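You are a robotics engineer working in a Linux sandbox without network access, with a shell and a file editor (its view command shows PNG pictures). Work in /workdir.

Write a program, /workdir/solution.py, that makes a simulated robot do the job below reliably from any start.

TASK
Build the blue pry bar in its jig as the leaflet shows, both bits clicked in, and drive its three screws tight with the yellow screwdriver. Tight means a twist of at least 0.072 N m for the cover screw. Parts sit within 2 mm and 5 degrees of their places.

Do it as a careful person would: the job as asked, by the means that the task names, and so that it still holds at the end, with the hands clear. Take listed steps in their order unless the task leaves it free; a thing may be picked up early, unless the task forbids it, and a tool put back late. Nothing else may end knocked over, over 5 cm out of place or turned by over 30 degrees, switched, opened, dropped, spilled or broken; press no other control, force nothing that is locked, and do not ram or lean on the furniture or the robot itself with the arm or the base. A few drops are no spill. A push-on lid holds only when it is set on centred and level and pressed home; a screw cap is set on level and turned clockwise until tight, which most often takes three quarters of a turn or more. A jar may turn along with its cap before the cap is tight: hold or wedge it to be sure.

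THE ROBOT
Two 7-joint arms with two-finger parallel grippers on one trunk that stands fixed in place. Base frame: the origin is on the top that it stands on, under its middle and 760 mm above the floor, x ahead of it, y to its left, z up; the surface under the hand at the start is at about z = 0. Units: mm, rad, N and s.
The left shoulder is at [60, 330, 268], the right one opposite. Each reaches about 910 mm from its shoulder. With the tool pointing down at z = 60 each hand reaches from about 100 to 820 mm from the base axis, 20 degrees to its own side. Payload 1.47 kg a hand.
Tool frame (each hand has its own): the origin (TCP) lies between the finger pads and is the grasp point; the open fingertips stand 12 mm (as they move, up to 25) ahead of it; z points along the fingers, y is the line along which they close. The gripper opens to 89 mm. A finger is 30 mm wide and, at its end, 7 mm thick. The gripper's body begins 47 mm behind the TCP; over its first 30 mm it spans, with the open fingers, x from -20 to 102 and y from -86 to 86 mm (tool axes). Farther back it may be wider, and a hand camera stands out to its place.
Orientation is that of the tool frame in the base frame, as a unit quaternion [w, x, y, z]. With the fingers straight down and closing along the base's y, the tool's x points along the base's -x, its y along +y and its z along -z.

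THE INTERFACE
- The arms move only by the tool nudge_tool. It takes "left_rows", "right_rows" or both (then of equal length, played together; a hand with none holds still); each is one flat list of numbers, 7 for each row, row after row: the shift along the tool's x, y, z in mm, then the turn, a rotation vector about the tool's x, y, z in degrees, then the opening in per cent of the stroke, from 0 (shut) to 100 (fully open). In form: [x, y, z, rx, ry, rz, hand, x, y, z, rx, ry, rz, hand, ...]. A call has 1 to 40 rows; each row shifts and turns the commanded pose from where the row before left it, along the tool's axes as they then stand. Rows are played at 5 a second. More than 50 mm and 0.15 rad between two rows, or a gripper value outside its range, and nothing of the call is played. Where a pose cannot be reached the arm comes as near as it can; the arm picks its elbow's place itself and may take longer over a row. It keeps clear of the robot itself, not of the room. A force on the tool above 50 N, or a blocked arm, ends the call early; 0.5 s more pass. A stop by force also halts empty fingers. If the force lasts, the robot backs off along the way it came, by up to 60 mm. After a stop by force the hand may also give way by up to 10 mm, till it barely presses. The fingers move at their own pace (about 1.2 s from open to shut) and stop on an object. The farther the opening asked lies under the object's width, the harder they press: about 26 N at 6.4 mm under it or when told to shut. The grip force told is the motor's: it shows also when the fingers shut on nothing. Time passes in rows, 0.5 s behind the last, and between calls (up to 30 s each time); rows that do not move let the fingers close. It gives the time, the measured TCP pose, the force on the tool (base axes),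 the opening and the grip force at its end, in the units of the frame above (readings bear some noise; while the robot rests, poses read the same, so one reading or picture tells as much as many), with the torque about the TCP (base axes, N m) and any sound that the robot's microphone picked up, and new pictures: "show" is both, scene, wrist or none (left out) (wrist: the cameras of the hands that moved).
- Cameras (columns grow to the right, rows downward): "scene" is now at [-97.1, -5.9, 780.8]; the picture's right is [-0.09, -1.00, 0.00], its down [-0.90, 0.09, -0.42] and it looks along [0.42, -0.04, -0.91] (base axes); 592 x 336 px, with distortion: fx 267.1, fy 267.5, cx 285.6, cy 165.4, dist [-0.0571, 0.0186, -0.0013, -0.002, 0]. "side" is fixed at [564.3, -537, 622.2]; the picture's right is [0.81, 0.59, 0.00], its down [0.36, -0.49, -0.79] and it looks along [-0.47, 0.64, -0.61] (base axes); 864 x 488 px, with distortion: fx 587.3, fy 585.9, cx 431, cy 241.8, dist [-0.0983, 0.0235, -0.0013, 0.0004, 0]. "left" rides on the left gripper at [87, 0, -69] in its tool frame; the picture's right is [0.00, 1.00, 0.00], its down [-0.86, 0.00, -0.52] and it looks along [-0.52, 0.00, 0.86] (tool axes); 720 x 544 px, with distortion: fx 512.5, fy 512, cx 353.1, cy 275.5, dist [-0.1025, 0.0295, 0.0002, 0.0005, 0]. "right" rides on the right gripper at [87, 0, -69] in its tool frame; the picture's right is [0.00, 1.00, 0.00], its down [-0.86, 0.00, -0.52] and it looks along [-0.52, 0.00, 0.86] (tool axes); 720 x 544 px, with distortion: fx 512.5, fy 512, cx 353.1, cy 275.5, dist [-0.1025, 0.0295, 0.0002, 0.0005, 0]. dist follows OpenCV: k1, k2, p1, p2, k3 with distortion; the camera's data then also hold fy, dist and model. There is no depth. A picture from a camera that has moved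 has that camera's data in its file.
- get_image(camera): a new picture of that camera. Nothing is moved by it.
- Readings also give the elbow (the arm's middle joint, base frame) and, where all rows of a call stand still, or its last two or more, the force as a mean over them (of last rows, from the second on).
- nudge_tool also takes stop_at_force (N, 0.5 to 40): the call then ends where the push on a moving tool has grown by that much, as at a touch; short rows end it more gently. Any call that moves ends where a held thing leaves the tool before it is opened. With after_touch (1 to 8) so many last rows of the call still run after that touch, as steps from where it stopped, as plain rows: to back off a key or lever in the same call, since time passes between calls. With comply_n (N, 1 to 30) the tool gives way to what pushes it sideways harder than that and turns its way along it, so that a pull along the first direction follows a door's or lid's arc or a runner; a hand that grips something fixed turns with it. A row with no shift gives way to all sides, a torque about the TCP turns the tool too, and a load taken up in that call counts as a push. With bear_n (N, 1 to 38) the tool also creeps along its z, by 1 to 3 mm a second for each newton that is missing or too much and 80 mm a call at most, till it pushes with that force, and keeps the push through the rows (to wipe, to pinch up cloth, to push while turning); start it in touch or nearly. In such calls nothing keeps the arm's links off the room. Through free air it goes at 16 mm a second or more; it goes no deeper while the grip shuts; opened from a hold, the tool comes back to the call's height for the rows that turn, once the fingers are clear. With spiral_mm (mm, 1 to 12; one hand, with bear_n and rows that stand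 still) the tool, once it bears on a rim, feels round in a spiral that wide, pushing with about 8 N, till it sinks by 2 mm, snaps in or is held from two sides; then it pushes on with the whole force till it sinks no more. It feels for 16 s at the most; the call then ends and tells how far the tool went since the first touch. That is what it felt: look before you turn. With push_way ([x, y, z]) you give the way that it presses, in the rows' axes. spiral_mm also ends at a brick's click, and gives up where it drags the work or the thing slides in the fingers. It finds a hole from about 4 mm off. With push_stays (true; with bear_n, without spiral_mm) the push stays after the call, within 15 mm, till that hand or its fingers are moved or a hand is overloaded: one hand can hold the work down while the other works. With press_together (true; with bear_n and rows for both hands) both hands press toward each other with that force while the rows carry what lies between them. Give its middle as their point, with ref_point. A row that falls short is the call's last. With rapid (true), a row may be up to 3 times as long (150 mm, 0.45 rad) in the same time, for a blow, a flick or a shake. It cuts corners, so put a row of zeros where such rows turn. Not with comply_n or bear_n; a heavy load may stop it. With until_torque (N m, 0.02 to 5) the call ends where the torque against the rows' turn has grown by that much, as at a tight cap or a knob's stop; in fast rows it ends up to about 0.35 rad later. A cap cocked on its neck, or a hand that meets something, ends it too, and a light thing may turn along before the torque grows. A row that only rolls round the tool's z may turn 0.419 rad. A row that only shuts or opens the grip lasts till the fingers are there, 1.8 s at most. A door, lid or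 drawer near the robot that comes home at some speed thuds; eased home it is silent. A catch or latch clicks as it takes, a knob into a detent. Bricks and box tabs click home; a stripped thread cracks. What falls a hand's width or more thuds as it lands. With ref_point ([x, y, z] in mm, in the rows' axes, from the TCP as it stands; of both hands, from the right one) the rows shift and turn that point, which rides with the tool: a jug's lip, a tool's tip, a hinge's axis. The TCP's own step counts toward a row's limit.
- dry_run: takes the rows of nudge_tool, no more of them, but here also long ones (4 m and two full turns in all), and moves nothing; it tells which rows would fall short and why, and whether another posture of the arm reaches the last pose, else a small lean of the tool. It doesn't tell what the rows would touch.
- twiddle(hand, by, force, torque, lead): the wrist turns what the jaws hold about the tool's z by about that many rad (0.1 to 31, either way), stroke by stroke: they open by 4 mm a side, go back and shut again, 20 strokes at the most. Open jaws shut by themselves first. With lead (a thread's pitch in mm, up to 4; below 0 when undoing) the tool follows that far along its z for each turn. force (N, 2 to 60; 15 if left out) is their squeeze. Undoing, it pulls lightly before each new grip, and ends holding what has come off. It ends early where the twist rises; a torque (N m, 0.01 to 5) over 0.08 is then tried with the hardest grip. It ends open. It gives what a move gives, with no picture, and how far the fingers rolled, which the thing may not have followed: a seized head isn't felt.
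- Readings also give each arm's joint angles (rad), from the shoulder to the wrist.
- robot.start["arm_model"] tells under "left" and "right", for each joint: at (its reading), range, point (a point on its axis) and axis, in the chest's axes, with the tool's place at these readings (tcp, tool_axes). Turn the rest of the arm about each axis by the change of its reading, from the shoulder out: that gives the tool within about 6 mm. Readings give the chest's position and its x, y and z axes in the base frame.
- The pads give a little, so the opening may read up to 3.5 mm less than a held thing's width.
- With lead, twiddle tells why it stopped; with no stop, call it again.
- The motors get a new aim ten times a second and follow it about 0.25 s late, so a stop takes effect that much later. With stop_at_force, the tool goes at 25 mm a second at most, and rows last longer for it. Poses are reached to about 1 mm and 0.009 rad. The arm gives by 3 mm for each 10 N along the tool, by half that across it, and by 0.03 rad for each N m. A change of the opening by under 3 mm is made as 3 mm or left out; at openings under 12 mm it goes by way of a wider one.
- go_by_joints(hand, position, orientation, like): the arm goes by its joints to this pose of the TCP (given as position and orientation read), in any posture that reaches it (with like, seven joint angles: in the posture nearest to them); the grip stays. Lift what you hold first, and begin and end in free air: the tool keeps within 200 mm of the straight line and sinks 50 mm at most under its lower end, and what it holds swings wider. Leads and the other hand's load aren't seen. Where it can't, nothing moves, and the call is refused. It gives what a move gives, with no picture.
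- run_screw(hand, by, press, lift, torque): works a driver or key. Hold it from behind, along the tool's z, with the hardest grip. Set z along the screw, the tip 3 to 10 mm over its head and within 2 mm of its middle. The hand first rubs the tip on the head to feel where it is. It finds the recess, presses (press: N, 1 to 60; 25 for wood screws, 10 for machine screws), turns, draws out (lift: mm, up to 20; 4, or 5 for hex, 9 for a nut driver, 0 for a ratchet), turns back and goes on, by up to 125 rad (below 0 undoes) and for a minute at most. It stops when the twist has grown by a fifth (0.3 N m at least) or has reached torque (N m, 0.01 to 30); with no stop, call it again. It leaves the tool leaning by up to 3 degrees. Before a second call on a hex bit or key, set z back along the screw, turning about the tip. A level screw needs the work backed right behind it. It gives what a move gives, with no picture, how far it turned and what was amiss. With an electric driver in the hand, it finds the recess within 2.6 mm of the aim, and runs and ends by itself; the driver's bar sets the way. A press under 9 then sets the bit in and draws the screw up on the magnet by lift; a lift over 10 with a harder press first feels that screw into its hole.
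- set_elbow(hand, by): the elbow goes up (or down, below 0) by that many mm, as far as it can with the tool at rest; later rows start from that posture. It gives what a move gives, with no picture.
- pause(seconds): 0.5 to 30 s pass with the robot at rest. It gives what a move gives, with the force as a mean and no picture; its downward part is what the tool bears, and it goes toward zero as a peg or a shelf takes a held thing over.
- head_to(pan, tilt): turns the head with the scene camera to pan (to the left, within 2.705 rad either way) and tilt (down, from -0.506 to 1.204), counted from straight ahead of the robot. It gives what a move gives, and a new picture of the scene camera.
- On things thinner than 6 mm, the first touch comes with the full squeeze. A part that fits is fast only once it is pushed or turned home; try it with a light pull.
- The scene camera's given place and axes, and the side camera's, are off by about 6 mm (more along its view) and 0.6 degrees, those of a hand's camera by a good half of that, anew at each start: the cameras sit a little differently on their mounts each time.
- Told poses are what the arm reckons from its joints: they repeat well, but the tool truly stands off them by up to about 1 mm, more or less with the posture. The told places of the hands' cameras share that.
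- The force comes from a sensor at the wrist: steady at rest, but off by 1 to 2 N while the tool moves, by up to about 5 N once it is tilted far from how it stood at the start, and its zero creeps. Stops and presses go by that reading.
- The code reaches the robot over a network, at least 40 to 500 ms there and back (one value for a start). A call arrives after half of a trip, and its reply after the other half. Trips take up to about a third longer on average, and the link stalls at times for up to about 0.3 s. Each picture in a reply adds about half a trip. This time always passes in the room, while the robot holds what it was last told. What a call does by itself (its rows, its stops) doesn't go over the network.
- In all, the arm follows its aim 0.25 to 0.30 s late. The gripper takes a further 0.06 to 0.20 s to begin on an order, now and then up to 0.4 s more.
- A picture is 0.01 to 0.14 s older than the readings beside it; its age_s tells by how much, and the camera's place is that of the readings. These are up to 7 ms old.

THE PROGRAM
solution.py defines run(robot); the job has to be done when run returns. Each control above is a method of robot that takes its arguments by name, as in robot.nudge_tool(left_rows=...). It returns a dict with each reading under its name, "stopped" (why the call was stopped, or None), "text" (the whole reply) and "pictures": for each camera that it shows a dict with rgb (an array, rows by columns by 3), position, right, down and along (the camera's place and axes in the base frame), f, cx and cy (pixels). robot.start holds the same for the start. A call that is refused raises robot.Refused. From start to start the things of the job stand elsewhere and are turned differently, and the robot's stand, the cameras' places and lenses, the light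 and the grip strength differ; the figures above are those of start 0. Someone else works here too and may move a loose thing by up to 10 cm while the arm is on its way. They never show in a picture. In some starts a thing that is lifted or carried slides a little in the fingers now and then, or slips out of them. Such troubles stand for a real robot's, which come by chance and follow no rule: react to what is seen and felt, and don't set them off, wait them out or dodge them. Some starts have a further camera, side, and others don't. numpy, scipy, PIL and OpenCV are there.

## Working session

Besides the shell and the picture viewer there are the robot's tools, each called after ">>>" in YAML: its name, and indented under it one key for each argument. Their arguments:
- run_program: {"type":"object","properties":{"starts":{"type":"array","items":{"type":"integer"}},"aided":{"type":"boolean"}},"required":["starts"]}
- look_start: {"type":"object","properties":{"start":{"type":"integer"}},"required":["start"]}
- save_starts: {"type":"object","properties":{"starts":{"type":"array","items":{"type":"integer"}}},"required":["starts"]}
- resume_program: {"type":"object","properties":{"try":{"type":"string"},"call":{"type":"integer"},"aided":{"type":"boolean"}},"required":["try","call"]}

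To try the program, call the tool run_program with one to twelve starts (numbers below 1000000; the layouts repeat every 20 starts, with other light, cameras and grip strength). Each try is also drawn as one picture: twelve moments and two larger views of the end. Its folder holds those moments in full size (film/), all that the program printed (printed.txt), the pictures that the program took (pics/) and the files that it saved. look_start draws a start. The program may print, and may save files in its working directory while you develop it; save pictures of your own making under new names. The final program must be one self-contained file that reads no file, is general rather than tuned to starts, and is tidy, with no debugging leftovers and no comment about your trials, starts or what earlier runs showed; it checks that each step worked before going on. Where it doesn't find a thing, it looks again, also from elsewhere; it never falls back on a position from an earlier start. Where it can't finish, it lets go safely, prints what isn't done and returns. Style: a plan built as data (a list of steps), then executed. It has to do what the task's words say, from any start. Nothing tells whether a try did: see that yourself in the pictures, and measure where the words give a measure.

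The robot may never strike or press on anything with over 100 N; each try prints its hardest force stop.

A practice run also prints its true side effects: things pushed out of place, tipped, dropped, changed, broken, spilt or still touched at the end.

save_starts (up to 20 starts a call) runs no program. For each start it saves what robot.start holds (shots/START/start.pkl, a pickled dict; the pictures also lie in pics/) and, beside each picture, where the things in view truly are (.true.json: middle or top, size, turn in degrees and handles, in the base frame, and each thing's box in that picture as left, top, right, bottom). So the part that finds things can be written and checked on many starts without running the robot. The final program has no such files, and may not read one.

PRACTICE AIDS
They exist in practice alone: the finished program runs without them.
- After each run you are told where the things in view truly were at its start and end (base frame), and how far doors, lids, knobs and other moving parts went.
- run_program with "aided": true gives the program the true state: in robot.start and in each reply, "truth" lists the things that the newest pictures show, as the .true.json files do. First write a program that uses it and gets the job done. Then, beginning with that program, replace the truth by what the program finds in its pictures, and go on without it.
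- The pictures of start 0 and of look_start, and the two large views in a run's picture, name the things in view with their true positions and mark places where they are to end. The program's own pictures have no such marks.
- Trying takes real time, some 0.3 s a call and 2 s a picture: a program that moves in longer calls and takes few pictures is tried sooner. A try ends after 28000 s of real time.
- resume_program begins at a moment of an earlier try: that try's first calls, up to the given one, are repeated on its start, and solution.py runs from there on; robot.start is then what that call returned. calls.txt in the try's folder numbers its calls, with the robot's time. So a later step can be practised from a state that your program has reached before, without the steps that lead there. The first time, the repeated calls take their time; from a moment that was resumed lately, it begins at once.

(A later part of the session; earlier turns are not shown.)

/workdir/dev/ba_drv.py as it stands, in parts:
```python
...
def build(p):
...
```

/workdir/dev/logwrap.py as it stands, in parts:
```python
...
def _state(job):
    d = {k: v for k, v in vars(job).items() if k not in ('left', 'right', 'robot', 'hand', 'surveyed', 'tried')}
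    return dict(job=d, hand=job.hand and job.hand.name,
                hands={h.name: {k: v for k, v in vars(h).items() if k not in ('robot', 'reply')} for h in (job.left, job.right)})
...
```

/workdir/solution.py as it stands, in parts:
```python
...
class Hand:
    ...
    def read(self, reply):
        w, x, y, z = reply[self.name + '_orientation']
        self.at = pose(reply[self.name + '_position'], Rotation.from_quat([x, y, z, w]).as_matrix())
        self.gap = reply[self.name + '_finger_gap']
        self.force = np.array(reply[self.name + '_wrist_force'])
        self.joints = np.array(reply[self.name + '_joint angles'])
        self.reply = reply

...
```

```bash
cd /workdir; sed -n 1,300p dev/m_job.py
```

```text
# ---------------------------------------------------------------- the job

class Part:
    """How a part is handled.

    seat: its pose in the bar's frame; onto: the parts that it is lined up with; hold: where along it and how high
    the fingertips go; width: what they grip; drop: how far over its seat it is let go; lead: how far over its seat
    it may first touch.
    """

    def __init__(self, kind, seat, onto, hold, width, drop, lead):
        self.kind, self.shape, self.seat, self.onto = kind, SHAPES[kind], seat, onto
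        self.hold, self.width, self.drop, self.lead = hold, width, drop, lead

    def grasp(self, yaw):
        return pose((self.hold[0], 0, self.hold[1] + finger_reach(self.width)), pointing_down(yaw))


PARTS = {
    'back plate': Part('back plate', flat(0, 0, 0), (), (0, -3), 22, 0., 7.5),
    'core': Part('core', flat(0, 0, 4), ('back plate',), (8, -2), 22, 2., 11.3),
    'red bit': Part('red bit', flat(POCKETS[0], 0, 13), ('core',), (-3, -3.8), 7.3, .8, 1.5),
    'green bit': Part('green bit', flat(POCKETS[1], 0, 13, 180), ('core',), (-3, -3.8), 7.3, .8, 1.5),
    'cover plate': Part('cover plate', flat(0, 0, 10), ('back plate', 'core'), (0, -2.3), 22, 2.3, 5.3),
    'clip': Part('clip', flat(PINS[0], 0, 13), ('cover plate', 'core', 'back plate'), (14, .8), 11.6, 0., 2.6),
    'rear screw': Part('screw', flat(SCREW_HOLES[0], 0, 5), ('cover plate', 'clip'), (0, 9.5), 8.8, 1.5, 9.5),
    'middle screw': Part('screw', flat(SCREW_HOLES[1], 0, 5), ('cover plate', 'core'), (0, 9.5), 8.8, 1., 8),
    'front screw': Part('screw', flat(SCREW_HOLES[2], 0, 5), ('cover plate', 'core'), (0, 9.5), 8.8, 1., 8),
}
BAR = pose((-13.4, 0, 22))
CLICK_DEPTH = 4.6
PECKS = [(0, 0), (0, 0), (1.1, 0), (-1.1, 0), (0, 1), (0, -1), (2.2, 0), (-2.2, 0)]
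BENCH = (60, 420, -520, 380)
LEVELS = {'jig': [0], 'screwdriver': [15.5], 'screw': [16, 25]}
CARRY, TRAVEL = 82., 105.
DRIVER_GRASPS = {'left': pose((84, 0, 14), pointing_down(0)), 'right': pose((32, 0, 0), rot('y', 90) @ rot('z', 180))}
DRIVER_WIDTHS = {'left': 29.1, 'right': 33.2}
HANDOVER = pose((240, 20, 150), pointing_down(80, -45)) @ inv(DRIVER_GRASPS['left'])
TIGHT = .1


def at_height(T, z):
    return raised(T, z - T[2, 3])


def levelled(T):
    return flat(*T[:3, 3], bearing(T[:3, 0]))


def around(T, reach):
    return (T[0, 3] - reach, min(T[0, 3] + reach, BENCH[1]), T[1, 3] - reach, T[1, 3] + reach)


def apart(A, B):
    return float(norm((A - B)[:2, 3]))


def from_jig(jig, points):
    """How far these points lie from the jig's foot, seen from above."""
    return norm((abs(carry(inv(jig), points)[..., :2]) - (110, 33)).clip(0))


def need(condition, trouble):
    if not condition:
        raise Trouble(trouble)


class Job:
    def __init__(self, robot):
        self.left, self.right = Hand(robot, 'left'), Hand(robot, 'right')
        self.robot, self.hand = robot, None
        self.surveyed, self.surveys, self.emptied = [], 0, {}
        self.jig, self.built, self.slid = None, {}, np.zeros(3)
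        self.tried, self.driver_home = [], None

    # ---- hands

    def free_hands(self):
        return [hand for hand in (self.left, self.right) if not hand.load]

    def move_high(self, hand, T):
        if hand.load:
            hand.go(at_height(hand.aim, 400), at_height(T, 400), step=30)
        else:
            hand.go(at_height(hand.aim, max(hand.aim[2, 3], T[2, 3] - 60)))
            hand.swing_to(T)

    def park(self, hand):
        if abs(hand.aim[1, 3]) < 700:
            self.move_high(hand, pose((290, 730 * hand.side, 330), pointing_down(60 * hand.side)))
        if hand is self.hand:
            self.hand = None

    def use(self, hand):
        """Parks the other hand and brings this one over the bench."""
        if hand is not self.hand:
            self.park(self.left if hand is self.right else self.right)
            self.move_high(hand, pose((290, 100 * hand.side, 330), pointing_down(0) if hand.load else pointing_down(180, 25)))
            self.hand = hand
        if hand.tint is None:
            self.survey()

    def travel(self, T, height=TRAVEL):
        """Poses that lead to T over everything on the bench."""
        aim = self.hand.aim
        return at_height(aim, max(aim[2, 3], height)), at_height(T, max(T[2, 3], height)), T

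    def beside(self, T, by):
        """T shifted along the line of its fingers, to the side where the arm has more room."""
        return max((T @ pose((0, y, 0)) for y in (-by, by)), key=self.hand.room)

    # ---- looking

    def survey(self):
        """Pictures of the whole bench, from other places each time; a hand's first ones also calibrate its camera."""
        hand = self.hand
        x, y = [(290, -35), (290, -35), (260, 10), (315, -80), (275, -60)][self.surveys % 5]
        self.surveys += 1
        hand.opening = STROKE
        hand.go(at_height(hand.aim, max(hand.aim[2, 3], 200)))
        views = [hand.look(pose((x, y + dy * hand.side, 320), pointing_down(180, 25))) for dy in (210, 30, -150)]
        if hand.tint is None:
            mount, share = calibrate(views)
            dbg('calibrated', hand.name, share, inv(MOUNT) @ mount)
            need(share > .4, f'the {hand.name} camera does not show its fingers')
            hand.mount, hand.tint = mount, tint_of(views)
            for view in views:
                view.camera, view.tint = view.tool @ hand.mount, hand.tint
        self.surveyed, self.emptied = views, {}

    def overview(self):
        if not self.surveyed:
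            self.use(self.hand if self.hand in self.free_hands() else self.free_hands()[-1])
        if not self.surveyed:
            self.survey()
        return self.surveyed

    def assembly(self, without=None):
        """The jig with all that is in it, as one shape."""
        shape = Shape()
        shape.spots = SHAPES['jig'].spots
        shape.add(SHAPES['jig'], np.eye(4))
        for name, T in self.built.items():
            if name != without:
                shape.add(PARTS[name].shape, T)
            if name in ('core', 'cover plate'):
                shape.spots = [(colour, carry(T, spots)) for colour, spots in SHAPES[name].spots] + shape.spots[-1:]
        return shape

    def sighted(self, kind, views, area=BENCH):
        """Where a loose thing of this kind may be, as (score, pose); what several pictures show comes first."""
        levels = LEVELS.get(kind, [6, 18, 34])
        if kind == 'screw':
            found = [find_heads(view, area, levels) for view in views]
        else:
            shape = self.assembly() if kind == 'jig' else SHAPES[kind]
            found = [find_shape(view, shape, area, levels) for view in views]
        placed = [T for name, seat in self.built.items() if PARTS[name].kind == kind
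                  for T in (self.jig @ seat, self.emptied.get(name, self.jig @ seat))]
        ranked = [(score + sum(max([s * np.exp(-(norm((U - T)[:3, 3]) / 7) ** 2) for s, U in others], default=0)
                               for others in found), T)
                  for score, T in sum(found, []) if all(apart(T, P) > 14 for P in placed)]
        return distinct(sorted(((score / 2, T) for score, T in ranked), key=lambda f: -f[0]), 6, 14)

    def find_jig(self):
        views = self.overview()
        found = self.sighted('jig', views)
        if self.jig is not None:
            found = sorted(found + [settle(view, self.assembly(), self.jig) for view in views], key=lambda f: -f[0])
        dbg('jig', *sum(found[:2], ()))
        need(found and found[0][0] > .3, 'the jig is not in sight')
        self.jig = at_height(levelled(found[0][1]), 0)

    def see_jig(self, views, others=()):
        """Measures the jig again near its last place."""
        whole = self.assembly()
        T = views[-1].search(whole, self.jig, offsets((5, .7), (5, .7), None, None, None, (2, .5)), 2, others)[0]
        T, share = refine(views, whole, at_height(levelled(T), 0), (3, 3, 1.5, .2, .2, 2), others)
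        dbg('  jig', share, T)
        need(share > .35, 'the jig is not where it was')
        self.jig = T

    # ---- making room

    def seat(self, name):
        """Where the part is to go, by the parts that it is lined up with."""
        part = PARTS[name]
        seats = [self.built[n] @ inv(PARTS[n].seat) @ part.seat for n in part.onto] or [BAR @ part.seat]
        return self.jig @ flat(*np.mean(seats, 0)[:2, 3], (BAR @ part.seat)[2, 3], bearing(np.mean(seats, 0)[:3, 0]))

    def ways(self, name, T, jig):
        """Each way to take the part at T and set it in: (mm to spare, hand, its pose, the grasp in its frame)."""
        part = PARTS[name]
        sources = [flat(*T[:3, 3], yaw) for yaw in (0, 90, 180, 270)] if part.kind == 'screw' else [levelled(T)]
        return [(hand.room(S @ grasp, jig @ BAR @ part.seat @ grasp), hand, S, grasp)
                for hand in self.free_hands() for S in sources for grasp in map(part.grasp, (0, 180))]

    def obstacles(self, with_driver):
        """Points on the bench that the jig must keep away from, and by how much."""
        views = self.overview()
        things = [(p, 8) for p in find_board(views, BENCH)]
        things += [(T[:3, 3], 22) for score, T in self.sighted('screw', views) if score > .6]
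        things += [((BENCH[1] - 105, y, 0), 0) for y in range(BENCH[2], BENCH[3], 10)]
        if with_driver:
            for _, T in self.sighted('screwdriver', views)[:1]:
                things += [(carry(T, (x, 0, 0)), 22 if x < 65 else 34 if x < 105 else 9) for x in range(0, 205, 10)]
        points, margins = map(np.array, zip(*things))
        clear = from_jig(self.jig, points) > 0
        return points[clear], margins[clear]

    def free_shift(self, spare, obstacles):
        """The shortest slide of the jig that leaves the arms some room and brings it no nearer to anything."""
        points, margins = obstacles
        least = np.minimum(margins, from_jig(self.jig, points) - 2)
        for shift in sorted(offsets((120, 4), (120, 4), None, None, None, None)[:, :3], key=norm):
            if spare(pose(shift) @ self.jig, 5) and all((from_jig(pose(t * shift) @ self.jig, points) >= least).all()
                                                        for t in (1, .75, .5, .25)):
                return shift

    def make_room(self, name=None, T=None):
        """Slides the jig, if need be, to where the screws and this part can be brought over their seats."""
        def spare(jig, margin):
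            holes = carry(jig @ BAR, [(x, 0, 0) for x in SCREW_HOLES])
            nearest = min(norm((holes - centre)[:, :2]).min() - radius for centre, radius in
                          ((self.right.shoulder, 180), (self.left.shoulder, 240), (np.zeros(3), 135)))
            return nearest > margin and (name is None or max(w[0] for w in self.ways(name, T, jig)) > margin / 2)

        if spare(self.jig, 0):
            return
        obstacles = self.obstacles(not self.right.load)
        shift = self.free_shift(spare, obstacles)
        dbg('shift', shift)
        if shift is None and not self.right.load:
            self.take_driver()
            obstacles = self.obstacles(False)
            shift = self.free_shift(spare, obstacles)
            dbg('shift', shift)
        need(shift is not None, 'there is no room to work at the jig')
        self.slide_jig(shift, obstacles[0])

    def slide_jig(self, shift, points):
        """Grips the jig across its foot and slides it along the bench."""
        def merit(way):
            hand, x, lean, grasp = way
            ends = [T @ grasp for T in (self.jig, pose(shift) @ self.jig)]
            beside = np.vstack([carry(T, [(dx, y, 18) for dx in (-12, 12) for y in (-48, 48)]) for T in ends])
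            clear = norm(beside[:, None, :2] - points[:, :2]).min()
            return min(hand.room(*ends), 20) + min(clear, 25) - .04 * abs(x) - .2 * lean + 3 * (hand is self.hand)

        hand, _, _, grasp = max(((hand, x, lean, pose((x, 0, 5 + .26 * lean), pointing_down(yaw, lean)) @ pose((0, 0, -finger_reach(66))))
                                 for hand in self.free_hands() for x in (-92, -50, 0, 50, 92)
                                 for lean in (0, 20) for yaw in (0, 180)), key=merit)
        self.use(hand)
        dbg('slide', hand.name, grasp, hand.room(self.jig @ grasp))
        hand.opening = STROKE
        self.see_jig([hand.look(*self.travel(raised(self.jig @ grasp, 70)))])
        goal = levelled(self.jig) @ grasp
        hand.opening = 80
        hand.go(raised(goal, 25))
        need(hand.feel(goal, 5, 2) < 3, 'a finger met something beside the jig')
        hand.grip(0)
        need(abs(hand.gap - 65) < 4, 'the fingers missed the jig')
        start = hand.at
        short = hand.feel(pose(shift) @ hand.aim, 14, 2.5)
        dbg('  slid', short, hand.force, hand.gap, hand.reply['stopped'])
        moved_by = (hand.at - start)[:3, 3] * (1, 1, 0)
        self.jig, self.slid = pose(moved_by) @ self.jig, self.slid + moved_by
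        hand.grip(80)
        hand.go(raised(hand.aim, 25), step=8)
        hand.opening = STROKE
        self.see_jig([hand.look(raised(hand.aim, 45))])
        need(short < 6, 'the jig met something')

    def slide_jig_back(self):
        if norm(self.slid) > 35:
            self.slide_jig(-self.slid, self.obstacles(not self.right.load)[0])

    # ---- parts

    def choose(self, name, T):
        """The way to handle the part that has room, sees the bar, clears the jig and has not failed yet."""
        def merit(way):
            room, hand, S, grasp = way
            inward = -(PARTS[name].seat @ grasp)[0, 0] * PARTS[name].seat[0, 3] / 10
            tips = carry(S @ grasp, [(x, y, 25) for x in (-15, 15) for y in (-17, 17)])
            failed = sum(n == name and h is hand and angle(R[:3, 0], (S @ grasp)[:3, 0]) < 30 for n, h, R in self.tried)
            return min(room, 25) + 8 * (hand is self.hand) + inward + 2 * min(from_jig(self.jig, tips).min(), 6) - 9 * failed

        _, hand, S, grasp = max(self.ways(name, T, self.jig), key=merit)
        self.tried.append((name, hand, S @ grasp))
        self.use(hand)
        return S, grasp

    def locate(self, name):
        """Finds the part and looks at it closely from two sides; gives its pose and the grasp in its frame."""
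        part = PARTS[name]
        round_ = part.kind == 'screw'
        found = self.sighted(part.kind, self.overview())
```

```bash
cd /workdir; sed -n 300,600p dev/m_job.py
```

```text
        found = self.sighted(part.kind, self.overview())
        dbg(name, 'survey', *sum(found[:4], ()))
        need(found, f'the {name} is not in sight')
        T = max(found, key=lambda f: f[0] * .5 ** sum(n == name and apart(R, f[1]) < 25 for n, _, R in self.tried))[1]
        self.make_room(name, T)
        T, grasp = self.choose(name, T)
        hand = self.hand
        dbg('  hand', hand.name, heading((T @ grasp)[:3, :3]), hand.room(T @ grasp, self.seat(name) @ grasp))
        hand.opening = STROKE
        first = hand.look(*self.travel(self.beside(at_height(T @ grasp @ pose((10 if part.width > 20 else -30, 0, 0)), TRAVEL), 40)))
        found = self.sighted(part.kind, [first], around(T, 110 if part.width > 20 else 60))
        dbg('  first', *sum(found[:2], ()))
        found = [F for score, F in found if score > .3 and apart(F, T) < 16 and (round_ or angle(F[:3, 0], T[:3, 0]) < 20)]
        need(found, f'the {name} is not where it was')
        T = pose(found[0][:3, 3], T[:3, :3]) if round_ else found[0]
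        hand.opening = part.width + 20
        second = hand.look(raised(levelled(T) @ grasp, 35))
        sight = unit(first.camera[:3, 3] - T[:3, 3])
        shape, sigma = (SHAPES['head'], (3, 3, 3, .01, .01, .01)) if round_ else (part.shape, (3, 3, 3, 1, 3 if part.width > 20 else .01, 3))
        T, share = max((refine([first, second], shape, pose(sight * d) @ T, sigma) for d in steps(20, 2)), key=lambda t: t[1])
        dbg('  second', share, T)
        need(share > .35, f'the {name} is not where it was')
        return (levelled(T) if angle(T[:3, 2], UP) < 2.5 else T), grasp

    def pick_up(self, name, T, goal, width, margin):
        """Comes down over the thing at T, grips it and lifts it a little."""
        hand = self.hand
        hand.opening = width + margin
        hand.go(raised(goal, 16))
        short = hand.feel(goal, 4)
        need(short < 3.5, f'a finger met something at the {name}')
        held = inv(hand.at) @ T
        hand.grip(0)
        dbg('  gripped', short, hand.gap, hand.force)
        need(abs(hand.gap - width) < 2.2, f'the fingers missed the {name}')
        held[1, 3] = 0
        hand.load, hand.held, hand.source = name, held, T
        hand.go(raised(hand.aim, 15), step=5)

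    def see_held(self, view):
        """Measures how the part sits in the fingers."""
        hand, part = self.hand, PARTS[self.hand.load]
        need(abs(hand.gap - part.width) < 2.2, f'the {hand.load} has left the fingers')
        sigma = (3, .5, .5, .5, 1, 1) if part.width > 20 else (3, .5, .3, .5, .5, .01 if part.kind == 'screw' else 1)
        T = view.search(part.shape, view.tool @ hand.held, offsets((3, .3), (.6, .3), None, None, None, None), 1)[0]
        T, share = refine([view], part.shape, T, sigma, reaches=(3, 2, 2))
        dbg('  held', share, inv(hand.held) @ inv(view.tool) @ T, hand.gap)
        need(share > .3, f'the {hand.load} has turned in the fingers')
        hand.held = inv(view.tool) @ T

    def set_in(self, name):
        """Lowers the part into its seat; where it meets a rim, looks again and tries a little to the side."""
        part, hand = PARTS[name], self.hand
        hand.go(*self.travel(raised(self.seat(name) @ inv(hand.held), 30), CARRY), step=30)
        for x, y in PECKS:
            view = hand.look(raised(self.seat(name) @ inv(hand.held), part.lead + 16))
            self.see_held(view)
            self.see_jig([view], [(part.shape, view.tool @ hand.held)])
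            goal = self.seat(name) @ pose((x, y, 0)) @ inv(hand.held)
            hand.go(raised(goal, part.lead + 3))
            dbg('  hover off', inv(raised(goal, part.lead + 3)) @ hand.at)
            short = hand.feel(raised(goal, part.drop - .5), 3.5)
            dbg('  short', short, hand.force, hand.reply['stopped'], inv(goal) @ hand.at)
            if short < 1.9:
                hand.let_go(8)
                hand.go(raised(hand.aim, 20), step=7)
                return
        raise Trouble(f'the {name} does not go into its seat')

    def check(self, name, sunk=0.):
        """Looks from two sides whether the part sits where it should, and notes its place."""
        part, hand = PARTS[name], self.hand
        seat = raised(self.seat(name), -sunk)
        over = max((seat @ part.grasp(yaw) for yaw in (0, 180)), key=lambda T: hand.room(T) - angle(T[:3, 0], hand.aim[:3, 0]))
        over = at_height(over @ pose((0 if part.width > 20 else -25, 0, 0)), TRAVEL - 10)
        hand.opening = STROKE
        views = [hand.look(*self.travel(self.beside(over, 45), CARRY)), hand.look(over)]
        self.built[name] = inv(self.jig) @ seat
        try:
            self.see_jig(views)
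            rest = [(self.assembly(name), self.jig)]
            sigma = (1.5, 1.5, 2, .01, .01, .01) if part.kind == 'screw' else (1.5, 1.5, 2, 1, 1, 2)
            T, share = max((refine(views, part.shape, raised(self.jig @ self.built[name], dz), sigma, rest) for dz in (0, 2, 4)),
                           key=lambda t: t[1])
            off = inv(raised(self.seat(name), -sunk)) @ T
            dbg('  placed', share, off, inv(self.jig @ BAR @ part.seat) @ T)
            need(share > .3 and norm(off[:2, 3]) < 1.9 and abs(off[2, 3]) < (3.5 if part.width < 10 else 1.8) and norm(turn_of(off[:3, :3])) < 5,
                 f'the {name} is not in its seat')
        finally:
            del self.built[name]
        self.built[name] = flat(*(inv(self.jig) @ T)[:2, 3], (BAR @ part.seat)[2, 3] - sunk, bearing((inv(self.jig) @ T)[:3, 0]))

    def fit(self, name):
        part = PARTS[name]
        T, grasp = self.locate(name)
        goal = T @ grasp
        if name == 'back plate' and abs(T[2, 3] - 16) > 1.5:
            goal = raised(goal, 2.7)
        self.pick_up(name, T, goal, part.width, 10)
        self.emptied[name] = T
        self.set_in(name)
        self.check(name)

    def click(self, name):
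        """Presses a bit into its pocket with the shut fingertips."""
        hand = self.hand
        bit = self.jig @ self.built[name]
        goal = pose(carry(bit, (-2, 0, 3.2 + finger_reach(0))), pointing_down(heading(hand.aim[:3, :3])))
        hand.opening = 0
        hand.go(raised(goal, 25))
        hand.grip(0)
        hand.go(raised(goal, 4))
        for force in (15, 22, 30):
            hand.feel(raised(goal, -CLICK_DEPTH - 2 - .4 * force), force)
            dbg('  press', hand.force, inv(goal) @ hand.at, hand.reply['stopped'], 'snap' in hand.reply['text'])
            if 'snap' in hand.reply['text']:
                break
        hand.go(raised(goal, 25), step=8)
        self.check(name, CLICK_DEPTH)

    # ---- the screwdriver

    def lift_driver(self):
        hand, shape, grasp = self.left, SHAPES['screwdriver'], DRIVER_GRASPS['left']
        found = self.sighted('screwdriver', self.overview())
        dbg('driver', *sum(found[:2], ()))
        need(found and found[0][0] > .2, 'the screwdriver is not in sight')
        self.use(hand)
        T = at_height(levelled(found[0][1]), 16)
        hand.opening = STROKE
        first = hand.look(*self.travel(self.beside(at_height(T @ grasp @ pose((-30, 0, 0)), 150), 30)))
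        found = self.sighted('screwdriver', [first], around(T, 250))
        dbg('  first', *sum(found[:2], ()))
        need(found and found[0][0] > .2, 'the screwdriver is not where it was')
        hand.opening = 52
        second = hand.look(raised(at_height(levelled(found[0][1]), 16) @ grasp @ pose((-50, 0, 0)), 50))
        T, share = refine([first, second], shape, found[0][1], (3, 3, 3, .01, 3, 3))
        dbg('  second', share, T)
        need(share > .25, 'the screwdriver is not where it was')
        if self.driver_home is None:
            self.driver_home = T
        hand.go(raised(levelled(T) @ grasp, 50))
        self.pick_up('screwdriver', T, levelled(T) @ grasp, DRIVER_WIDTHS['left'], 14)

    def see_driver(self, view, T, others=()):
        """The screwdriver's pose in the picture, from a rough one."""
        shape = SHAPES['screwdriver']
        start = view.search(shape, T, offsets((9, 1.5), (2, 1), (6, 1.5), None, (6, 1.5), None), 3, others)[0]
        T, share = max((refine([view], shape, T, (3, 1.5, 2, .01, 2, 1), others, (6, 4, 3, 2, 2), S) for S in (T, start)),
                       key=lambda t: t[1])
        dbg('  driver', share, inv(view.tool) @ T)
        need(share > .2, 'the screwdriver is not in the fingers')
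        return T

    def hand_over(self, giver, taker):
        """Passes the screwdriver from one hand to the other."""
        offer = HANDOVER @ inv(giver.held)
        view = giver.look(*self.travel(pose(offer[:3, 3] + 110 * UP * (giver is self.right), pointing_down(80)), 150), offer)
        giver.held = inv(view.tool) @ self.see_driver(view, view.tool @ giver.held)
        giver.go(HANDOVER @ inv(giver.held))
        driver = giver.at @ giver.held
        goal = driver @ DRIVER_GRASPS[taker.name]
        self.hand = None
        self.move_high(taker, pose((270, 230 * taker.side, 300), pointing_down(80)))
        taker.opening = 60
        taker.go(goal @ pose((0, 0, -75)), goal @ pose((0, 0, -40)))
        need(taker.feel(goal, 5, 3) < 4, 'a finger met the screwdriver')
        held = inv(taker.at) @ driver
        taker.grip(0)
        dbg('  taken', taker.gap, taker.force)
        need(abs(taker.gap - DRIVER_WIDTHS[taker.name]) < 3, 'the fingers missed the screwdriver')
        held[1, 3] = 0
        taker.load, taker.held = giver.load, held
        giver.let_go(26)
        giver.go(giver.aim @ pose((0, 0, -80)), step=15)
        self.park(giver)
        self.hand = taker

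    def take_driver(self):
        """Gets the screwdriver into the right hand, along its fingers."""
        if not self.right.load:
            self.use(self.right)
            self.lift_driver()
            self.hand_over(self.left, self.right)

    def drive(self, name):
        self.take_driver()
        hand = self.right
        self.use(hand)

        def over(height):
            head = carry(self.jig @ self.built[name], (0, 0, 16 + height))
            R = pointing_down(bearing(head - hand.shoulder))
            return pose(head - R @ carry(hand.held, (DRIVER_LENGTH, 0, 0)), R)

        for goals in (self.travel(over(25), 260), None):
            view = hand.look(*goals or [over(12)])
            hand.held = inv(view.tool) @ self.see_driver(view, view.tool @ hand.held)
            self.see_jig([view], [(SHAPES['screwdriver'], view.tool @ hand.held)])
            dbg('  tip', carry(hand.held, (DRIVER_LENGTH, 0, 0)), hand.room(hand.at))
        hand.look(over(6))
        reply = self.robot.run_screw(hand='right', by=40, press=10, lift=4, torque=TIGHT)
        dbg(reply['text'][:900], {k: v for k, v in reply.items() if k not in self.robot.start and k != 'truth'})
        hand.read(reply)
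        hand.reset()
        hand.look(raised(hand.aim, 10))
        hand.go(raised(hand.aim, 20))

    def lay_down(self):
        """Puts what the working hand holds back where it lay."""
        hand = self.hand
        goal = hand.source @ inv(hand.held)
        hand.go(*self.travel(raised(goal, 14), 150 if hand.load == 'screwdriver' else CARRY), step=30)
        hand.feel(raised(goal, -1), 3.5)
        hand.let_go(14 if hand.load == 'screwdriver' else 8)
        hand.go(raised(hand.aim, 30), step=8)

    def return_driver(self):
        self.use(self.right)
        self.hand_over(self.right, self.left)
        self.left.source = self.driver_home
        self.lay_down()

    def clear_hands(self):
        for hand in (self.left, self.right):
            self.park(hand)

    # ---- after trouble

    def recover(self):
        """Puts down a part that is still held, lifts the hand and finds the jig afresh."""
        hand = self.hand
        if hand and hand.load and hand.gap < 3:
            hand.load = None
        if hand and hand.load and hand is not self.right or hand and hand.load in PARTS:
            self.lay_down()
        elif hand and not hand.load:
            hand.let_go(8)
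            hand.go(raised(hand.aim, 30), step=8)
        self.surveyed = []
        self.find_jig()


PLAN = [
    ('find the jig', Job.find_jig),
    ('make room at the jig', Job.make_room),
    ('lay the back plate in the jig', Job.fit, 'back plate'),
    ('set the core over the pins', Job.fit, 'core'),
    ('lay the red bit in the rear pocket', Job.fit, 'red bit'),
    ('click the red bit in', Job.click, 'red bit'),
    ('lay the green bit in the front pocket', Job.fit, 'green bit'),
    ('click the green bit in', Job.click, 'green bit'),
    ('set the cover plate over the pins', Job.fit, 'cover plate'),
    ('set the clip on the rear pin', Job.fit, 'clip'),
    ('set the rear screw in its hole', Job.fit, 'rear screw'),
    ('set the middle screw in its hole', Job.fit, 'middle screw'),
    ('set the front screw in its hole', Job.fit, 'front screw'),
    ('drive the rear screw tight', Job.drive, 'rear screw'),
    ('drive the middle screw tight', Job.drive, 'middle screw'),
    ('drive the front screw tight', Job.drive, 'front screw'),
    ('slide the jig back', Job.slide_jig_back),
    ('put the screwdriver back', Job.return_driver),
    ('take the hands clear', Job.clear_hands),
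]
TRIES = 3


def carry_out(job, action, *args):
    """Tries a step a few times; gives what stood in its way, or None once it has worked."""
    trouble = None
    for _ in range(TRIES):
        try:
            if trouble:
                job.recover()
            action(job, *args)
            return None
        except (Trouble, job.robot.Refused) as error:
            trouble = error
            dbg('TROUBLE', error)
    return trouble


def run(robot):
    job = Job(robot)
    for n, (what, *step) in enumerate(PLAN):
        trouble = carry_out(job, *step)
        if trouble:
            print(f'Stopped because {trouble}. Not done: ' + '; '.join(what for what, *_ in PLAN[n:]) + '.')
            return
    print('The pry bar is built.')
```

```bash
cd /workdir; cat dev/build.sh dev/logwrap.py dev/resume.sh dev/short.sh dev/call.py dev/tools.py; ls runs
```

```text
#!/bin/bash
# usage: build.sh [-l] files...   (-l adds the dev logging wrapper)
cd /workdir/dev
if [ "$1" = "-l" ]; then shift; L=logwrap.py; fi
cat m_head.py m_shapes.py m_vision.py $(ls m_find.py 2>/dev/null) m_motion.py "$@" $L > ../solution.py
python3 -c "import ast;ast.parse(open('/workdir/solution.py').read())"


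# ---- dev logging
import pickle as _pk, base64 as _b64, time as _time
RESUME = None
class _Log:
    def __init__(s, robot):
        s._r = robot; s.start = robot.start; s.Refused = robot.Refused; s.n = 0; s.f = open('replies.txt', 'w')
    def __getattr__(s, name):
        fn = getattr(s._r, name)
        def call(**kw):
            s.n += 1
            brief = {k: (v if 'rows' not in k else '%d rows, last %s' % (len(v) // 7, np.round(v[-7:], 1).tolist())) for k, v in kw.items()}
            s.f.write('#%d %s %s\n' % (s.n, name, brief))
            try:
                r = fn(**kw)
            except s.Refused as e:
                s.f.write('REFUSED %s\n' % e); s.f.flush(); raise
            s.f.write(r['text'] + '\n'); s.f.flush()
            for l in r['text'].split('\n'):
                if 'heard' in l: dbg('HEARD', l)
            if r.get('pictures'):
                d = dict(r); d['pictures'] = {c: dict(p, rgb=cv2.imencode('.png', p['rgb'])[1]) for c, p in r['pictures'].items()}
                d['mounts'] = {h.name: h.mount for h in _HANDS}; d['tints'] = {h.name: h.tint for h in _HANDS}
                d['state'] = _state(_JOB[0]) if _JOB else None
                _pk.dump(d, open('v%03d.pkl' % s.n, 'wb'))
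            if 'truth' in r: s.truth = r['truth'] or s.truth
            return r
        return call
_HANDS = []; _JOB = []
_DBG = open('dbg.txt', 'w')
def dbg(*items):
    def text(v):
        if isinstance(v, np.ndarray) and v.shape == (4, 4):
            return '[%s|%s]' % (' '.join('%.1f' % x for x in v[:3, 3]), ' '.join('%.1f' % x for x in Rotation.from_matrix(v[:3, :3]).as_euler('xyz', degrees=True)))
        if isinstance(v, np.ndarray): return str(v.round(1).tolist())
        return '%.2f' % v if isinstance(v, float) else str(v)
    print('#%d' % LOG.n, *map(text, items), file=_DBG, flush=True)


def _state(job):
    d = {k: v for k, v in vars(job).items() if k not in ('left', 'right', 'robot', 'hand', 'surveyed', 'tried')}
    return dict(job=d, hand=job.hand and job.hand.name,
                hands={h.name: {k: v for k, v in vars(h).items() if k not in ('robot', 'reply')} for h in (job.left, job.right)})
_init0 = Hand.__init__
def _init(self, *a):
    _init0(self, *a); _HANDS.append(self)
Hand.__init__ = _init
_carry0 = carry_out
_STEP = [0]
def carry_out(job, *step):
    k = _STEP[0]; _STEP[0] += 1
    _JOB[:] = [job]
    if RESUME:
        st = _pk.loads(_b64.b64decode(RESUME))
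        if k < st['step']: return None
        if k == st['step']:
            vars(job).update(st['job']); LOG.n = st['call']
            for h in (job.left, job.right): vars(h).update(st['hands'][h.name])
            job.hand = st['hand'] and getattr(job, st['hand'])
    _pk.dump(dict(_state(job), step=k, call=LOG.n), open('state%02d.pkl' % k, 'wb'))
    dbg('== step', k, step[1:] or step[0].__name__, 'cpu %.0f' % _time.process_time())
    return _carry0(job, *step)
_run0 = run
def run(robot):
    r = _Log(robot); r.truth = robot.start.get('truth')
    globals()['LOG'] = r
    try:
        _run0(r)
    except Exception as e:
        import traceback
        dbg(traceback.format_exc()); print('CRASH', repr(e)[:200])
#!/bin/bash
# usage: resume.sh RUNDIR STEP  -> builds solution.py that resumes there; prints the call number
/workdir/dev/build.sh -l m_job.py
python3 - "$1" "$2" <<'P'
import sys,pickle,base64
f='/workdir/runs/%s/state%02d.pkl'%(sys.argv[1],int(sys.argv[2])); b=open(f,'rb').read()
s=open('/workdir/solution.py').read().replace('RESUME = None','RESUME = %r'%base64.b64encode(b).decode())
open('/workdir/solution.py','w').write(s); print('call',pickle.loads(b)['call'])
P
#!/bin/bash
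# usage: short.sh RUN [from-pattern]
sed -e 's/stopped in row \([0-9]*\) ([a-z]* hand): the force on the tool changed by as much as was asked; the commanded pose now lies on the row.s line, as far along as the tool got/STOP\1/' -e 's/-0\.0\b/0/g' -e 's/\b0\.0\b/0/g' /workdir/runs/$1/dbg.txt | sed -n "/${2:-.}/,\$p" | cut -c1-${3:-170}
import sys,re
t=open('/workdir/runs/%s/replies.txt'%sys.argv[1]).read(); side=sys.argv[2]
for n in sys.argv[3:]:
    b=re.search(r'^#%s .*?(?=^#\d|\Z)'%n,t,re.S|re.M).group(0).split('\n')
    other='left' if side=='right' else 'right'
    print(b[0][:150]); print('   ',' | '.join(l.replace(side+'_','') for l in b[1:] if l and not l.startswith((other,'chest','head pan','truth')) and 'orientation' not in l and 'elbow' not in l and 'joint ang' not in l and 'picture' not in l)[:1100])
import pickle,glob,os,sys,json,time
D='/workdir/dev/'
for m in ['m_head','m_shapes','m_vision','m_find','m_motion','m_job']:
    if os.path.exists(D+m+'.py'): exec(compile(open(D+m+'.py').read(),D+m+'.py','exec'))
MOUNT0=pose((87,0,-69),rot('y',-31.17)@rot('z',90))
def told(p):
    U,_,Vt=np.linalg.svd(np.array([p['right'],p['down'],p['along']]).T); return pose(p['position'],U@Vt)
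def oldview(f,cam=None,gap=88.9):
    r=pickle.load(open(f,'rb')); p=list(r['pictures'].values())[0]
    v=View(p,told(p)@inv(MOUNT0),gap,MOUNT0,np.zeros(2))
    if cam is not None: v.camera=cam
    return v
def overlay(v,items,scale=2,crop=None,gamma=1):
    im=cv2.resize((255*(v.rgb/255.)**gamma).astype(np.uint8),None,fx=scale,fy=scale,interpolation=cv2.INTER_CUBIC); allu=[]
    for k,(S,T) in enumerate(items):
        P,Tn=v.edges(S,T,[o for j,o in enumerate(items) if j!=k])
        if not len(P): continue
        uv,n=v.normals(T,P,Tn); a,st=v.seek(uv,n,2)
        for u,ok in zip(uv,(abs(a)<1)&(st>7)):
            cv2.circle(im,tuple(int(x) for x in np.round(((u+.5)*scale-.5)*16)),18,(0,255,0) if ok else (255,0,255),-1,cv2.LINE_AA,4)
        allu.append(uv)
    if crop is not None and allu:
        u=np.vstack(allu)*scale; c=(u.min(0)+u.max(0))/2; w,h=crop
        x0=int(np.clip(c[0]-w/2,0,max(0,im.shape[1]-w))); y0=int(np.clip(c[1]-h/2,0,max(0,im.shape[0]-h))); im=im[y0:y0+h,x0:x0+w]
    return im
def tile(ims,cols,f='/tmp/a.png'):
    h=max(i.shape[0] for i in ims); w=max(i.shape[1] for i in ims); m=np.zeros((h*((len(ims)+cols-1)//cols),w*cols,3),np.uint8)
    for k,i in enumerate(ims): m[k//cols*h:k//cols*h+i.shape[0],k%cols*w:k%cols*w+i.shape[1]]=i
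    cv2.imwrite(f,m[:,:,::-1])
def label(im,t):
    im=np.ascontiguousarray(im); cv2.putText(im,t,(4,14),0,.5,(255,255,255),1,cv2.LINE_AA); return im
def show(T): return '[%s | %s]'%(' '.join('%.2f'%x for x in T[:3,3]),' '.join('%.2f'%x for x in Rotation.from_matrix(T[:3,:3]).as_euler('xyz',degrees=True)))
def runviews(d):
    out=[]
    for f in sorted(glob.glob(d+'/v*.pkl')):
        r=pickle.load(open(f,'rb'))
        for c,p in r['pictures'].items():
            if c not in('left','right'): continue
            p=dict(p,rgb=cv2.imdecode(p['rgb'],1))
            w,x,y,z=r[c+'_orientation']; T=pose(r[c+'_position'],Rotation.from_quat([x,y,z,w]).as_matrix())
            v=View(p,T,r[c+'_finger_gap'],r['mounts'][c],r.get('tints',{}).get(c,np.zeros(2))); v.hand=c; v.n=int(f[-7:-4]); v.told=told(p); v.reply=r; out.append(v)
    return out
def small(im,s): return cv2.resize(im,None,fx=s,fy=s,interpolation=cv2.INTER_AREA)
RUNS=sorted(glob.glob('/workdir/runs/007_*'))+sorted(glob.glob('/workdir/runs/008_*'))
TN={'pry bar jig':('jig',0,0),'pry bar back plate':('back plate',0,0),'pry bar core':('core',13.5,0),'pry bar cover plate':('cover plate',0,0),'pocket clip':('clip',8.4,0),'red banded bit':('red bit',0,3.2),'green banded bit':('green bit',0,3.2),'cover screw':('screw',0,0)}
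def truthposes(truth):
    out={}
    for t in truth:
        if t['name'] in TN:
            n,dx,dz=TN[t['name']]
            T=flat(*t['centre'][:2],t['foot_top_z'][0]+dz,t['yaw']+180*(n=='green bit'))@pose((-dx,0,0))
            if n=='screw': out.setdefault('screws',[]).append(T)
            else: out[n]=T
        elif t['name']=='cross screwdriver' and t['size'][0]>195:
            out['screwdriver']=flat(*t['centre'][:2],15.5,t['yaw'])@pose((-102,0,0))
    return out
def runtruth(d):
    tr=json.load(open(d+'/truth.json')); out=truthposes(tr)
    for f in sorted(glob.glob(d+'/v*.pkl')):
        o=truthposes(pickle.load(open(f,'rb')).get('truth') or [])
        for k,v in o.items():
            if k not in out or (k=='screws' and len(v)>len(out[k])): out[k]=v
    return out
def calviews(d):
    M=pickle.load(open('/workdir/dev/mounts.pkl','rb')); V=runviews(d)
    for v in V: v.camera=v.tool@M[d,v.hand]; v.tint=tint_of([u for u in V if u.hand==v.hand][:2])
    return V
def scatter(sets,xr,yr,size=(700,600),grid=.5):
    im=np.full((size[1],size[0],3),255,np.uint8); f=lambda x,y:(int((x-xr[0])/(xr[1]-xr[0])*size[0]),int((yr[1]-y)/(yr[1]-yr[0])*size[1]))
    for x in np.arange(np.ceil(xr[0]/grid)*grid,xr[1],grid): cv2.line(im,f(x,yr[0]),f(x,yr[1]),(220,220,220)); cv2.putText(im,'%.1f'%x,f(x,yr[0]+.02),0,.4,(0,0,0))
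    for y in np.arange(np.ceil(yr[0]/grid)*grid,yr[1],grid): cv2.line(im,f(xr[0],y),f(xr[1],y),(220,220,220)); cv2.putText(im,'%.1f'%y,f(xr[0],y),0,.4,(0,0,0))
    cols=[(255,0,0),(0,160,0),(0,0,255),(255,160,0),(160,0,200),(0,190,190),(120,70,0),(255,0,200),(0,0,0),(150,150,150),(140,220,0)]
    for k,(n,(x,y)) in enumerate(sets.items()):
        for a,b in zip(x,y): cv2.circle(im,f(a,b),1,cols[k%11],-1)
        cv2.putText(im,n,(40,16+15*k),0,.5,cols[k%11])
    return im

def overviews(V): return [v for v in V if v.tool[2,3]>300 and angle(v.tool[:3,2],-UP)>20][:4]
def dbg(*a): pass
def crop_at(v,p,half=(110,80),scale=3,items=(),gamma=1):
    im=overlay(v,list(items),scale,None,gamma); u=(v.project(np.array(p,float))+.5)*scale
    return label(cv2.getRectSubPix(im,(half[0]*2*scale,half[1]*2*scale),(float(u[0]),float(u[1]))),'#%d'%v.n)
def byn(d): return {v.n:v for v in runviews('/workdir/runs/'+d)}
002_start0
003_start0
004_start0
005_start5
006_start0
006_start1
007_start0
007_start1
007_start2
007_start3
007_start4
007_start5
007_start6
007_start7
007_start8
007_start9
008_start30
008_start31
008_start32
008_start33
008_start34
008_start35
008_start36
008_start37
008_start38
008_start39
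009_start5
010_start5
011_start10
012_start13
013_start13
014_start13
014_start33
014_start7
015_start13
016_start13
017_start0
017_start13
018_start0
019_start4
```

```bash
cd /workdir; dev/short.sh 017_start13 "step 10" | head -90; ls runs/017_start13 | grep -v '^v' | head -40
```

```text
#109 == step 10 ('rear screw',) cpu 40
#109 rear screw survey 1.31 [204.5 7.2 9.0|0 0 0] 1.20 [199.0 63.0 9.0|0 0 0] 0.81 [201.7 35.2 9.0|0 0 0] 0.39 [349.2 -414.1 0|0 0 0]
#109   hand right 0.00 43.12
#110   first 1.00 [199.6 36.0 0|0 0 0] 1.00 [202.7 5.8 0|0 0 0]
#111   second 0.74 [206.5 8.9 11.4|0 0 0]
#114   gripped 0.52 8.80 [0.2, 0, 0.1]
#116 TROUBLE the right hand stopped short: stopped in row 5 (right hand): the held thing left the tool; the commanded pose is now the measured one
#122 jig 1.39 [233.4 -151.3 2.6|-0.1 0.2 -90.0] 0.81 [233.4 -151.4 2.4|-0.1 0.2 -90.0]
#122 rear screw survey 1.34 [212.8 -18.8 0|0 0 0] 1.04 [198.8 63.3 9.0|0 0 0] 0.95 [202.7 33.3 9.0|0 0 0] 0.39 [349.4 -415.0 0|0 0 0]
#122   hand right 90.00 43.66
#123   first 0.86 [215.0 -12.9 0|0 0 0] 0.23 [256.0 -78.6 0|0 0 0]
#124   second 0.42 [213.1 -14.8 -5.7|0 0 90.0]
#126 TROUBLE a finger met something at the rear screw
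#132 jig 1.17 [232.3 -152.6 0.1|-0.8 0.1 -89.9] 0.83 [232.3 -152.6 0.1|-0.8 0.1 -89.9]
#132 rear screw survey 1.38 [202.0 34.4 9.0|0 0 0] 0.79 [212.6 -17.9 0|0 0 0] 0.73 [198.5 62.1 9.0|0 0 0] 0.48 [414.1 96.4 9.0|0 0 0]
#132   hand right -90.00 18.57
#133   first 1.00 [201.2 40.2 0|0 0 0] 0.95 [198.7 69.9 0|0 0 0]
#134   second 0.60 [203.5 36.9 10.2|0 0 -90.0]
#137   gripped 0.38 9.20 [-0.7, -0.2, 0.1]
#140   held 0.66 [-0.5 -0.3 0|0 0 0] 9.20
#140   jig 0.52 [234.8 -150.5 -0.2|0 0 -90.4]
#141   hover off [0 -0.3 0.1|0.1 0.2 0]
#142   short 1.15 [-0.1, -0.4, -0.3] None [-0.8 0.4 -2.2|0.1 0.2 0]
#146   jig 0.56 [234.9 -150.1 -1.1|0 0.1 -90.3]
#146   placed 0.60 [0.2 -0.1 1.4|0 0 0] [0.2 0.1 1.4|0 0 -0.1]
#146 == step 11 ('middle screw',) cpu 59
#146 middle screw survey 0.79 [212.6 -17.9 0|0 0 0] 0.73 [198.5 62.1 9.0|0 0 0] 0.48 [414.1 96.4 9.0|0 0 0] 0.45 [159.6 -40.9 0|0 0 0]
#146   hand right 90.00 56.46
#147   first 0.86 [215.1 -13.2 0|0 0 0] 0.22 [255.9 -77.7 0|0 0 0]
#148   second 0.48 [213.2 -15.7 -7.1|0 0 90.0]
#150 TROUBLE a finger met something at the middle screw
#156 jig 1.47 [233.5 -152.4 1.5|-0.7 0.2 -90.1] 0.76 [233.5 -152.4 1.3|-0.8 0.1 -90.1]
#156 middle screw survey 1.21 [214.0 -20.8 0|0 0 0] 0.77 [200.1 62.1 9.0|0 0 0] 0.40 [418.2 378.8 0|0 0 0] 0.33 [414.9 144.3 9.0|0 0 0]
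#156   hand right 0.00 56.83
#157   first 0.91 [197.7 62.0 0|0 0 0]
#158   second 0.62 [201.3 64.5 11.3|0 0 0]
#161   gripped 0.37 8.80 [0, -0.9, 0.3]
#164   held 0.52 [1.0 -0.4 0|0 0 0] 8.80
#164   jig 0.49 [234.9 -150.2 0.3|0.1 0 -90.2]
#165   hover off [-0.1 0.2 -0.5|0.1 0 0.2]
#166   short 8.40 [0, -0.5, 0.2] STOP4 [-0.7 0.3 -8.9|0.1 0 0.2]
#167   held 0.52 [-0.5 -0.1 0|0.1 0 0] 8.80
#167   jig 0.50 [235.3 -150.2 0.2|0.1 0 -90.2]
#168   hover off [-0.3 0.2 -0.2|0.1 0 0.2]
#169   short 5.92 [0.1, -0.4, 0.5] STOP6 [-0.6 -0.1 -6.4|0.1 0 0.2]
#170   held 0.53 [0.5 0 0|0 0 0] 8.80
#170   jig 0.57 [235.4 -150.0 0|0.1 0 -90.2]
#171   hover off [-0.1 0.4 -0.4|0.1 0 0.2]
#172   short 5.89 [0.1, -0.2, 0.5] STOP6 [-0.7 0 -6.4|0.1 0 0.2]
#173   held 0.52 [-0.5 -0.1 0|0 0 0] 8.80
#173   jig 0.55 [235.5 -149.7 0.2|0.1 0 -90.2]
#174   hover off [-0.1 -0.1 0.1|0.2 0 0.1]
#175   short 8.52 [0, -0.2, 0.3] STOP4 [-0.9 -0.4 -9.0|0.2 0 0.1]
#176   held 0.50 [0.2 0 0|0 0 0] 8.80
#176   jig 0.53 [235.4 -150.0 0.2|0.1 0 -90.2]
#177   hover off [-0.2 0 -0.2|0.2 -0.1 0.2]
#178   short 8.50 [-0.1, -0.4, 0.3] STOP4 [-0.6 0 -9.0|0.2 -0.1 0.2]
#179   held 0.53 [0.4 0 0|0 0 0] 8.80
#179   jig 0.60 [235.4 -150.2 0.7|0 0 -90.2]
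#180   hover off [-0.3 -0.2 0.1|-0.2 0 0.1]
#181   short 8.07 [0.1, -0.3, 0] STOP4 [-0.8 0.1 -8.6|-0.2 0 0.1]
#182   held 0.56 [-0.3 0 0|0 0 0] 8.80
#182   jig 0.59 [235.3 -150.3 0.1|0.1 0 -90.2]
#183   hover off [0.2 0 -0.2|-0.3 -0.1 0.2]
#184   short 0.76 [-0.4, -0.6, 1.3] STOP10 [-0.8 0.3 -1.3|-0.3 -0.1 0.2]
#188   jig 0.62 [235.6 -150.3 -0.3|0 0 -90.1]
#188   placed 0.67 [0.3 0.1 0.4|0 0 0] [0.5 0.2 0.4|0 0 -0.1]
#188 == step 12 ('front screw',) cpu 72
#188 front screw survey 1.21 [214.0 -20.8 0|0 0 0] 0.40 [418.2 378.8 0|0 0 0] 0.33 [414.9 144.3 9.0|0 0 0] 0.31 [418.2 128.0 0|0 0 0]
#188   hand right -90.00 24.39
#189   first 0.64 [216.3 -19.4 0|0 0 0] 0.27 [271.2 -53.3 0|0 0 0]
#190   second 0.40 [213.7 -15.4 -11.9|0 0 90.0]
#192 TROUBLE a finger met something at the front screw
#198 jig 1.49 [232.9 -151.7 1.3|-1.3 -0.4 -89.9] 0.81 [232.9 -151.7 1.4|-1.2 -0.3 -89.9]
#198 front screw survey 1.33 [212.7 -19.8 0|0 0 0] 0.47 [61.3 -519.6 0|0 0 0] 0.31 [159.1 -43.7 0|0 0 0] 0.30 [353.9 -151.4 0|0 0 0]
#198   hand right 90.00 21.57
#199   first 0.86 [215.1 -12.9 0|0 0 0] 0.25 [255.9 -79.6 0|0 0 0]
#200   second 0.44 [213.2 -14.9 -5.5|0 0 -90.0]
#202 TROUBLE a finger met something at the front screw
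#208 jig 1.47 [232.8 -151.9 3.4|-1.4 0.1 -89.9] 0.82 [232.4 -152.5 -0.6|-1.9 0.1 -89.9]
#208 front screw survey 1.38 [212.4 -19.8 0|0 0 0] 0.37 [418.6 69.9 0|0 0 0] 0.37 [418.6 -109.8 0|0 0 0] 0.34 [418.6 2.8 0|0 0 0]
#208   hand right -180.00 21.38
#209   first 0.55 [417.9 126.7 0|0 0 0] 0.42 [374.7 13.1 0|0 0 0]
#209 TROUBLE the front screw is not where it was
calls.txt
dbg.txt
film
film.png
pics
printed.txt
replies.txt
solution.py
state00.pkl
state01.pkl
state02.pkl
state03.pkl
state04.pkl
state05.pkl
state06.pkl
state07.pkl
state08.pkl
state09.pkl
state10.pkl
state11.pkl
state12.pkl
```

View /workdir/start0/pics/000_side.png

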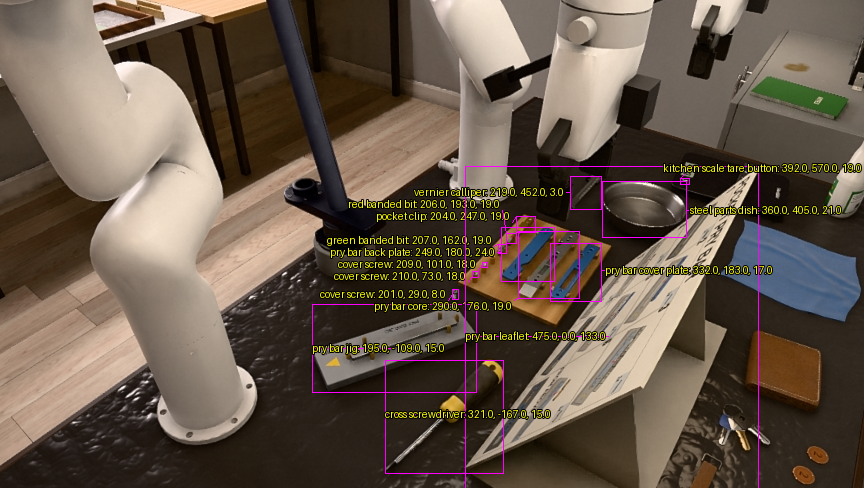

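```bash
cd /workdir
cat > dev/resume.sh <<'E'
#!/bin/bash
# usage: resume.sh RUNDIR STEP [skip steps, comma separated] [extra file] -> builds solution.py that resumes there; prints the call number
/workdir/dev/build.sh -l m_job.py $4
python3 - "$1" "$2" "$3" <<'P'
import sys,pickle,base64
f='/workdir/runs/%s/state%02d.pkl'%(sys.argv[1],int(sys.argv[2])); b=open(f,'rb').read()
s=open('/workdir/solution.py').read().replace('RESUME = None','RESUME = %r'%base64.b64encode(b).decode()).replace('SKIP = ()','SKIP = [%s]'%sys.argv[3])
open('/workdir/solution.py','w').write(s); print('call',pickle.loads(b)['call'])
P
E
python3 - <<'E'
s=open('/workdir/dev/logwrap.py').read()
s=s.replace("RESUME = None\n","RESUME = None\nSKIP = ()\n")
s=s.replace("    _pk.dump(dict(_state(job), step=k","    if k in SKIP: return None\n    _pk.dump(dict(_state(job), step=k")
open('/workdir/dev/logwrap.py','w').write(s)
E
dev/resume.sh 017_start13 12 12,15; sed -n 185,190p runs/017_start13/calls.txt | cut -c1-200
```

```text
call 188
185 459.0 s nudge_tool
186 460.6 s nudge_tool
187 463.3 s nudge_tool
188 464.8 s nudge_tool
189 469.4 s nudge_tool
190 470.9 s nudge_tool
```

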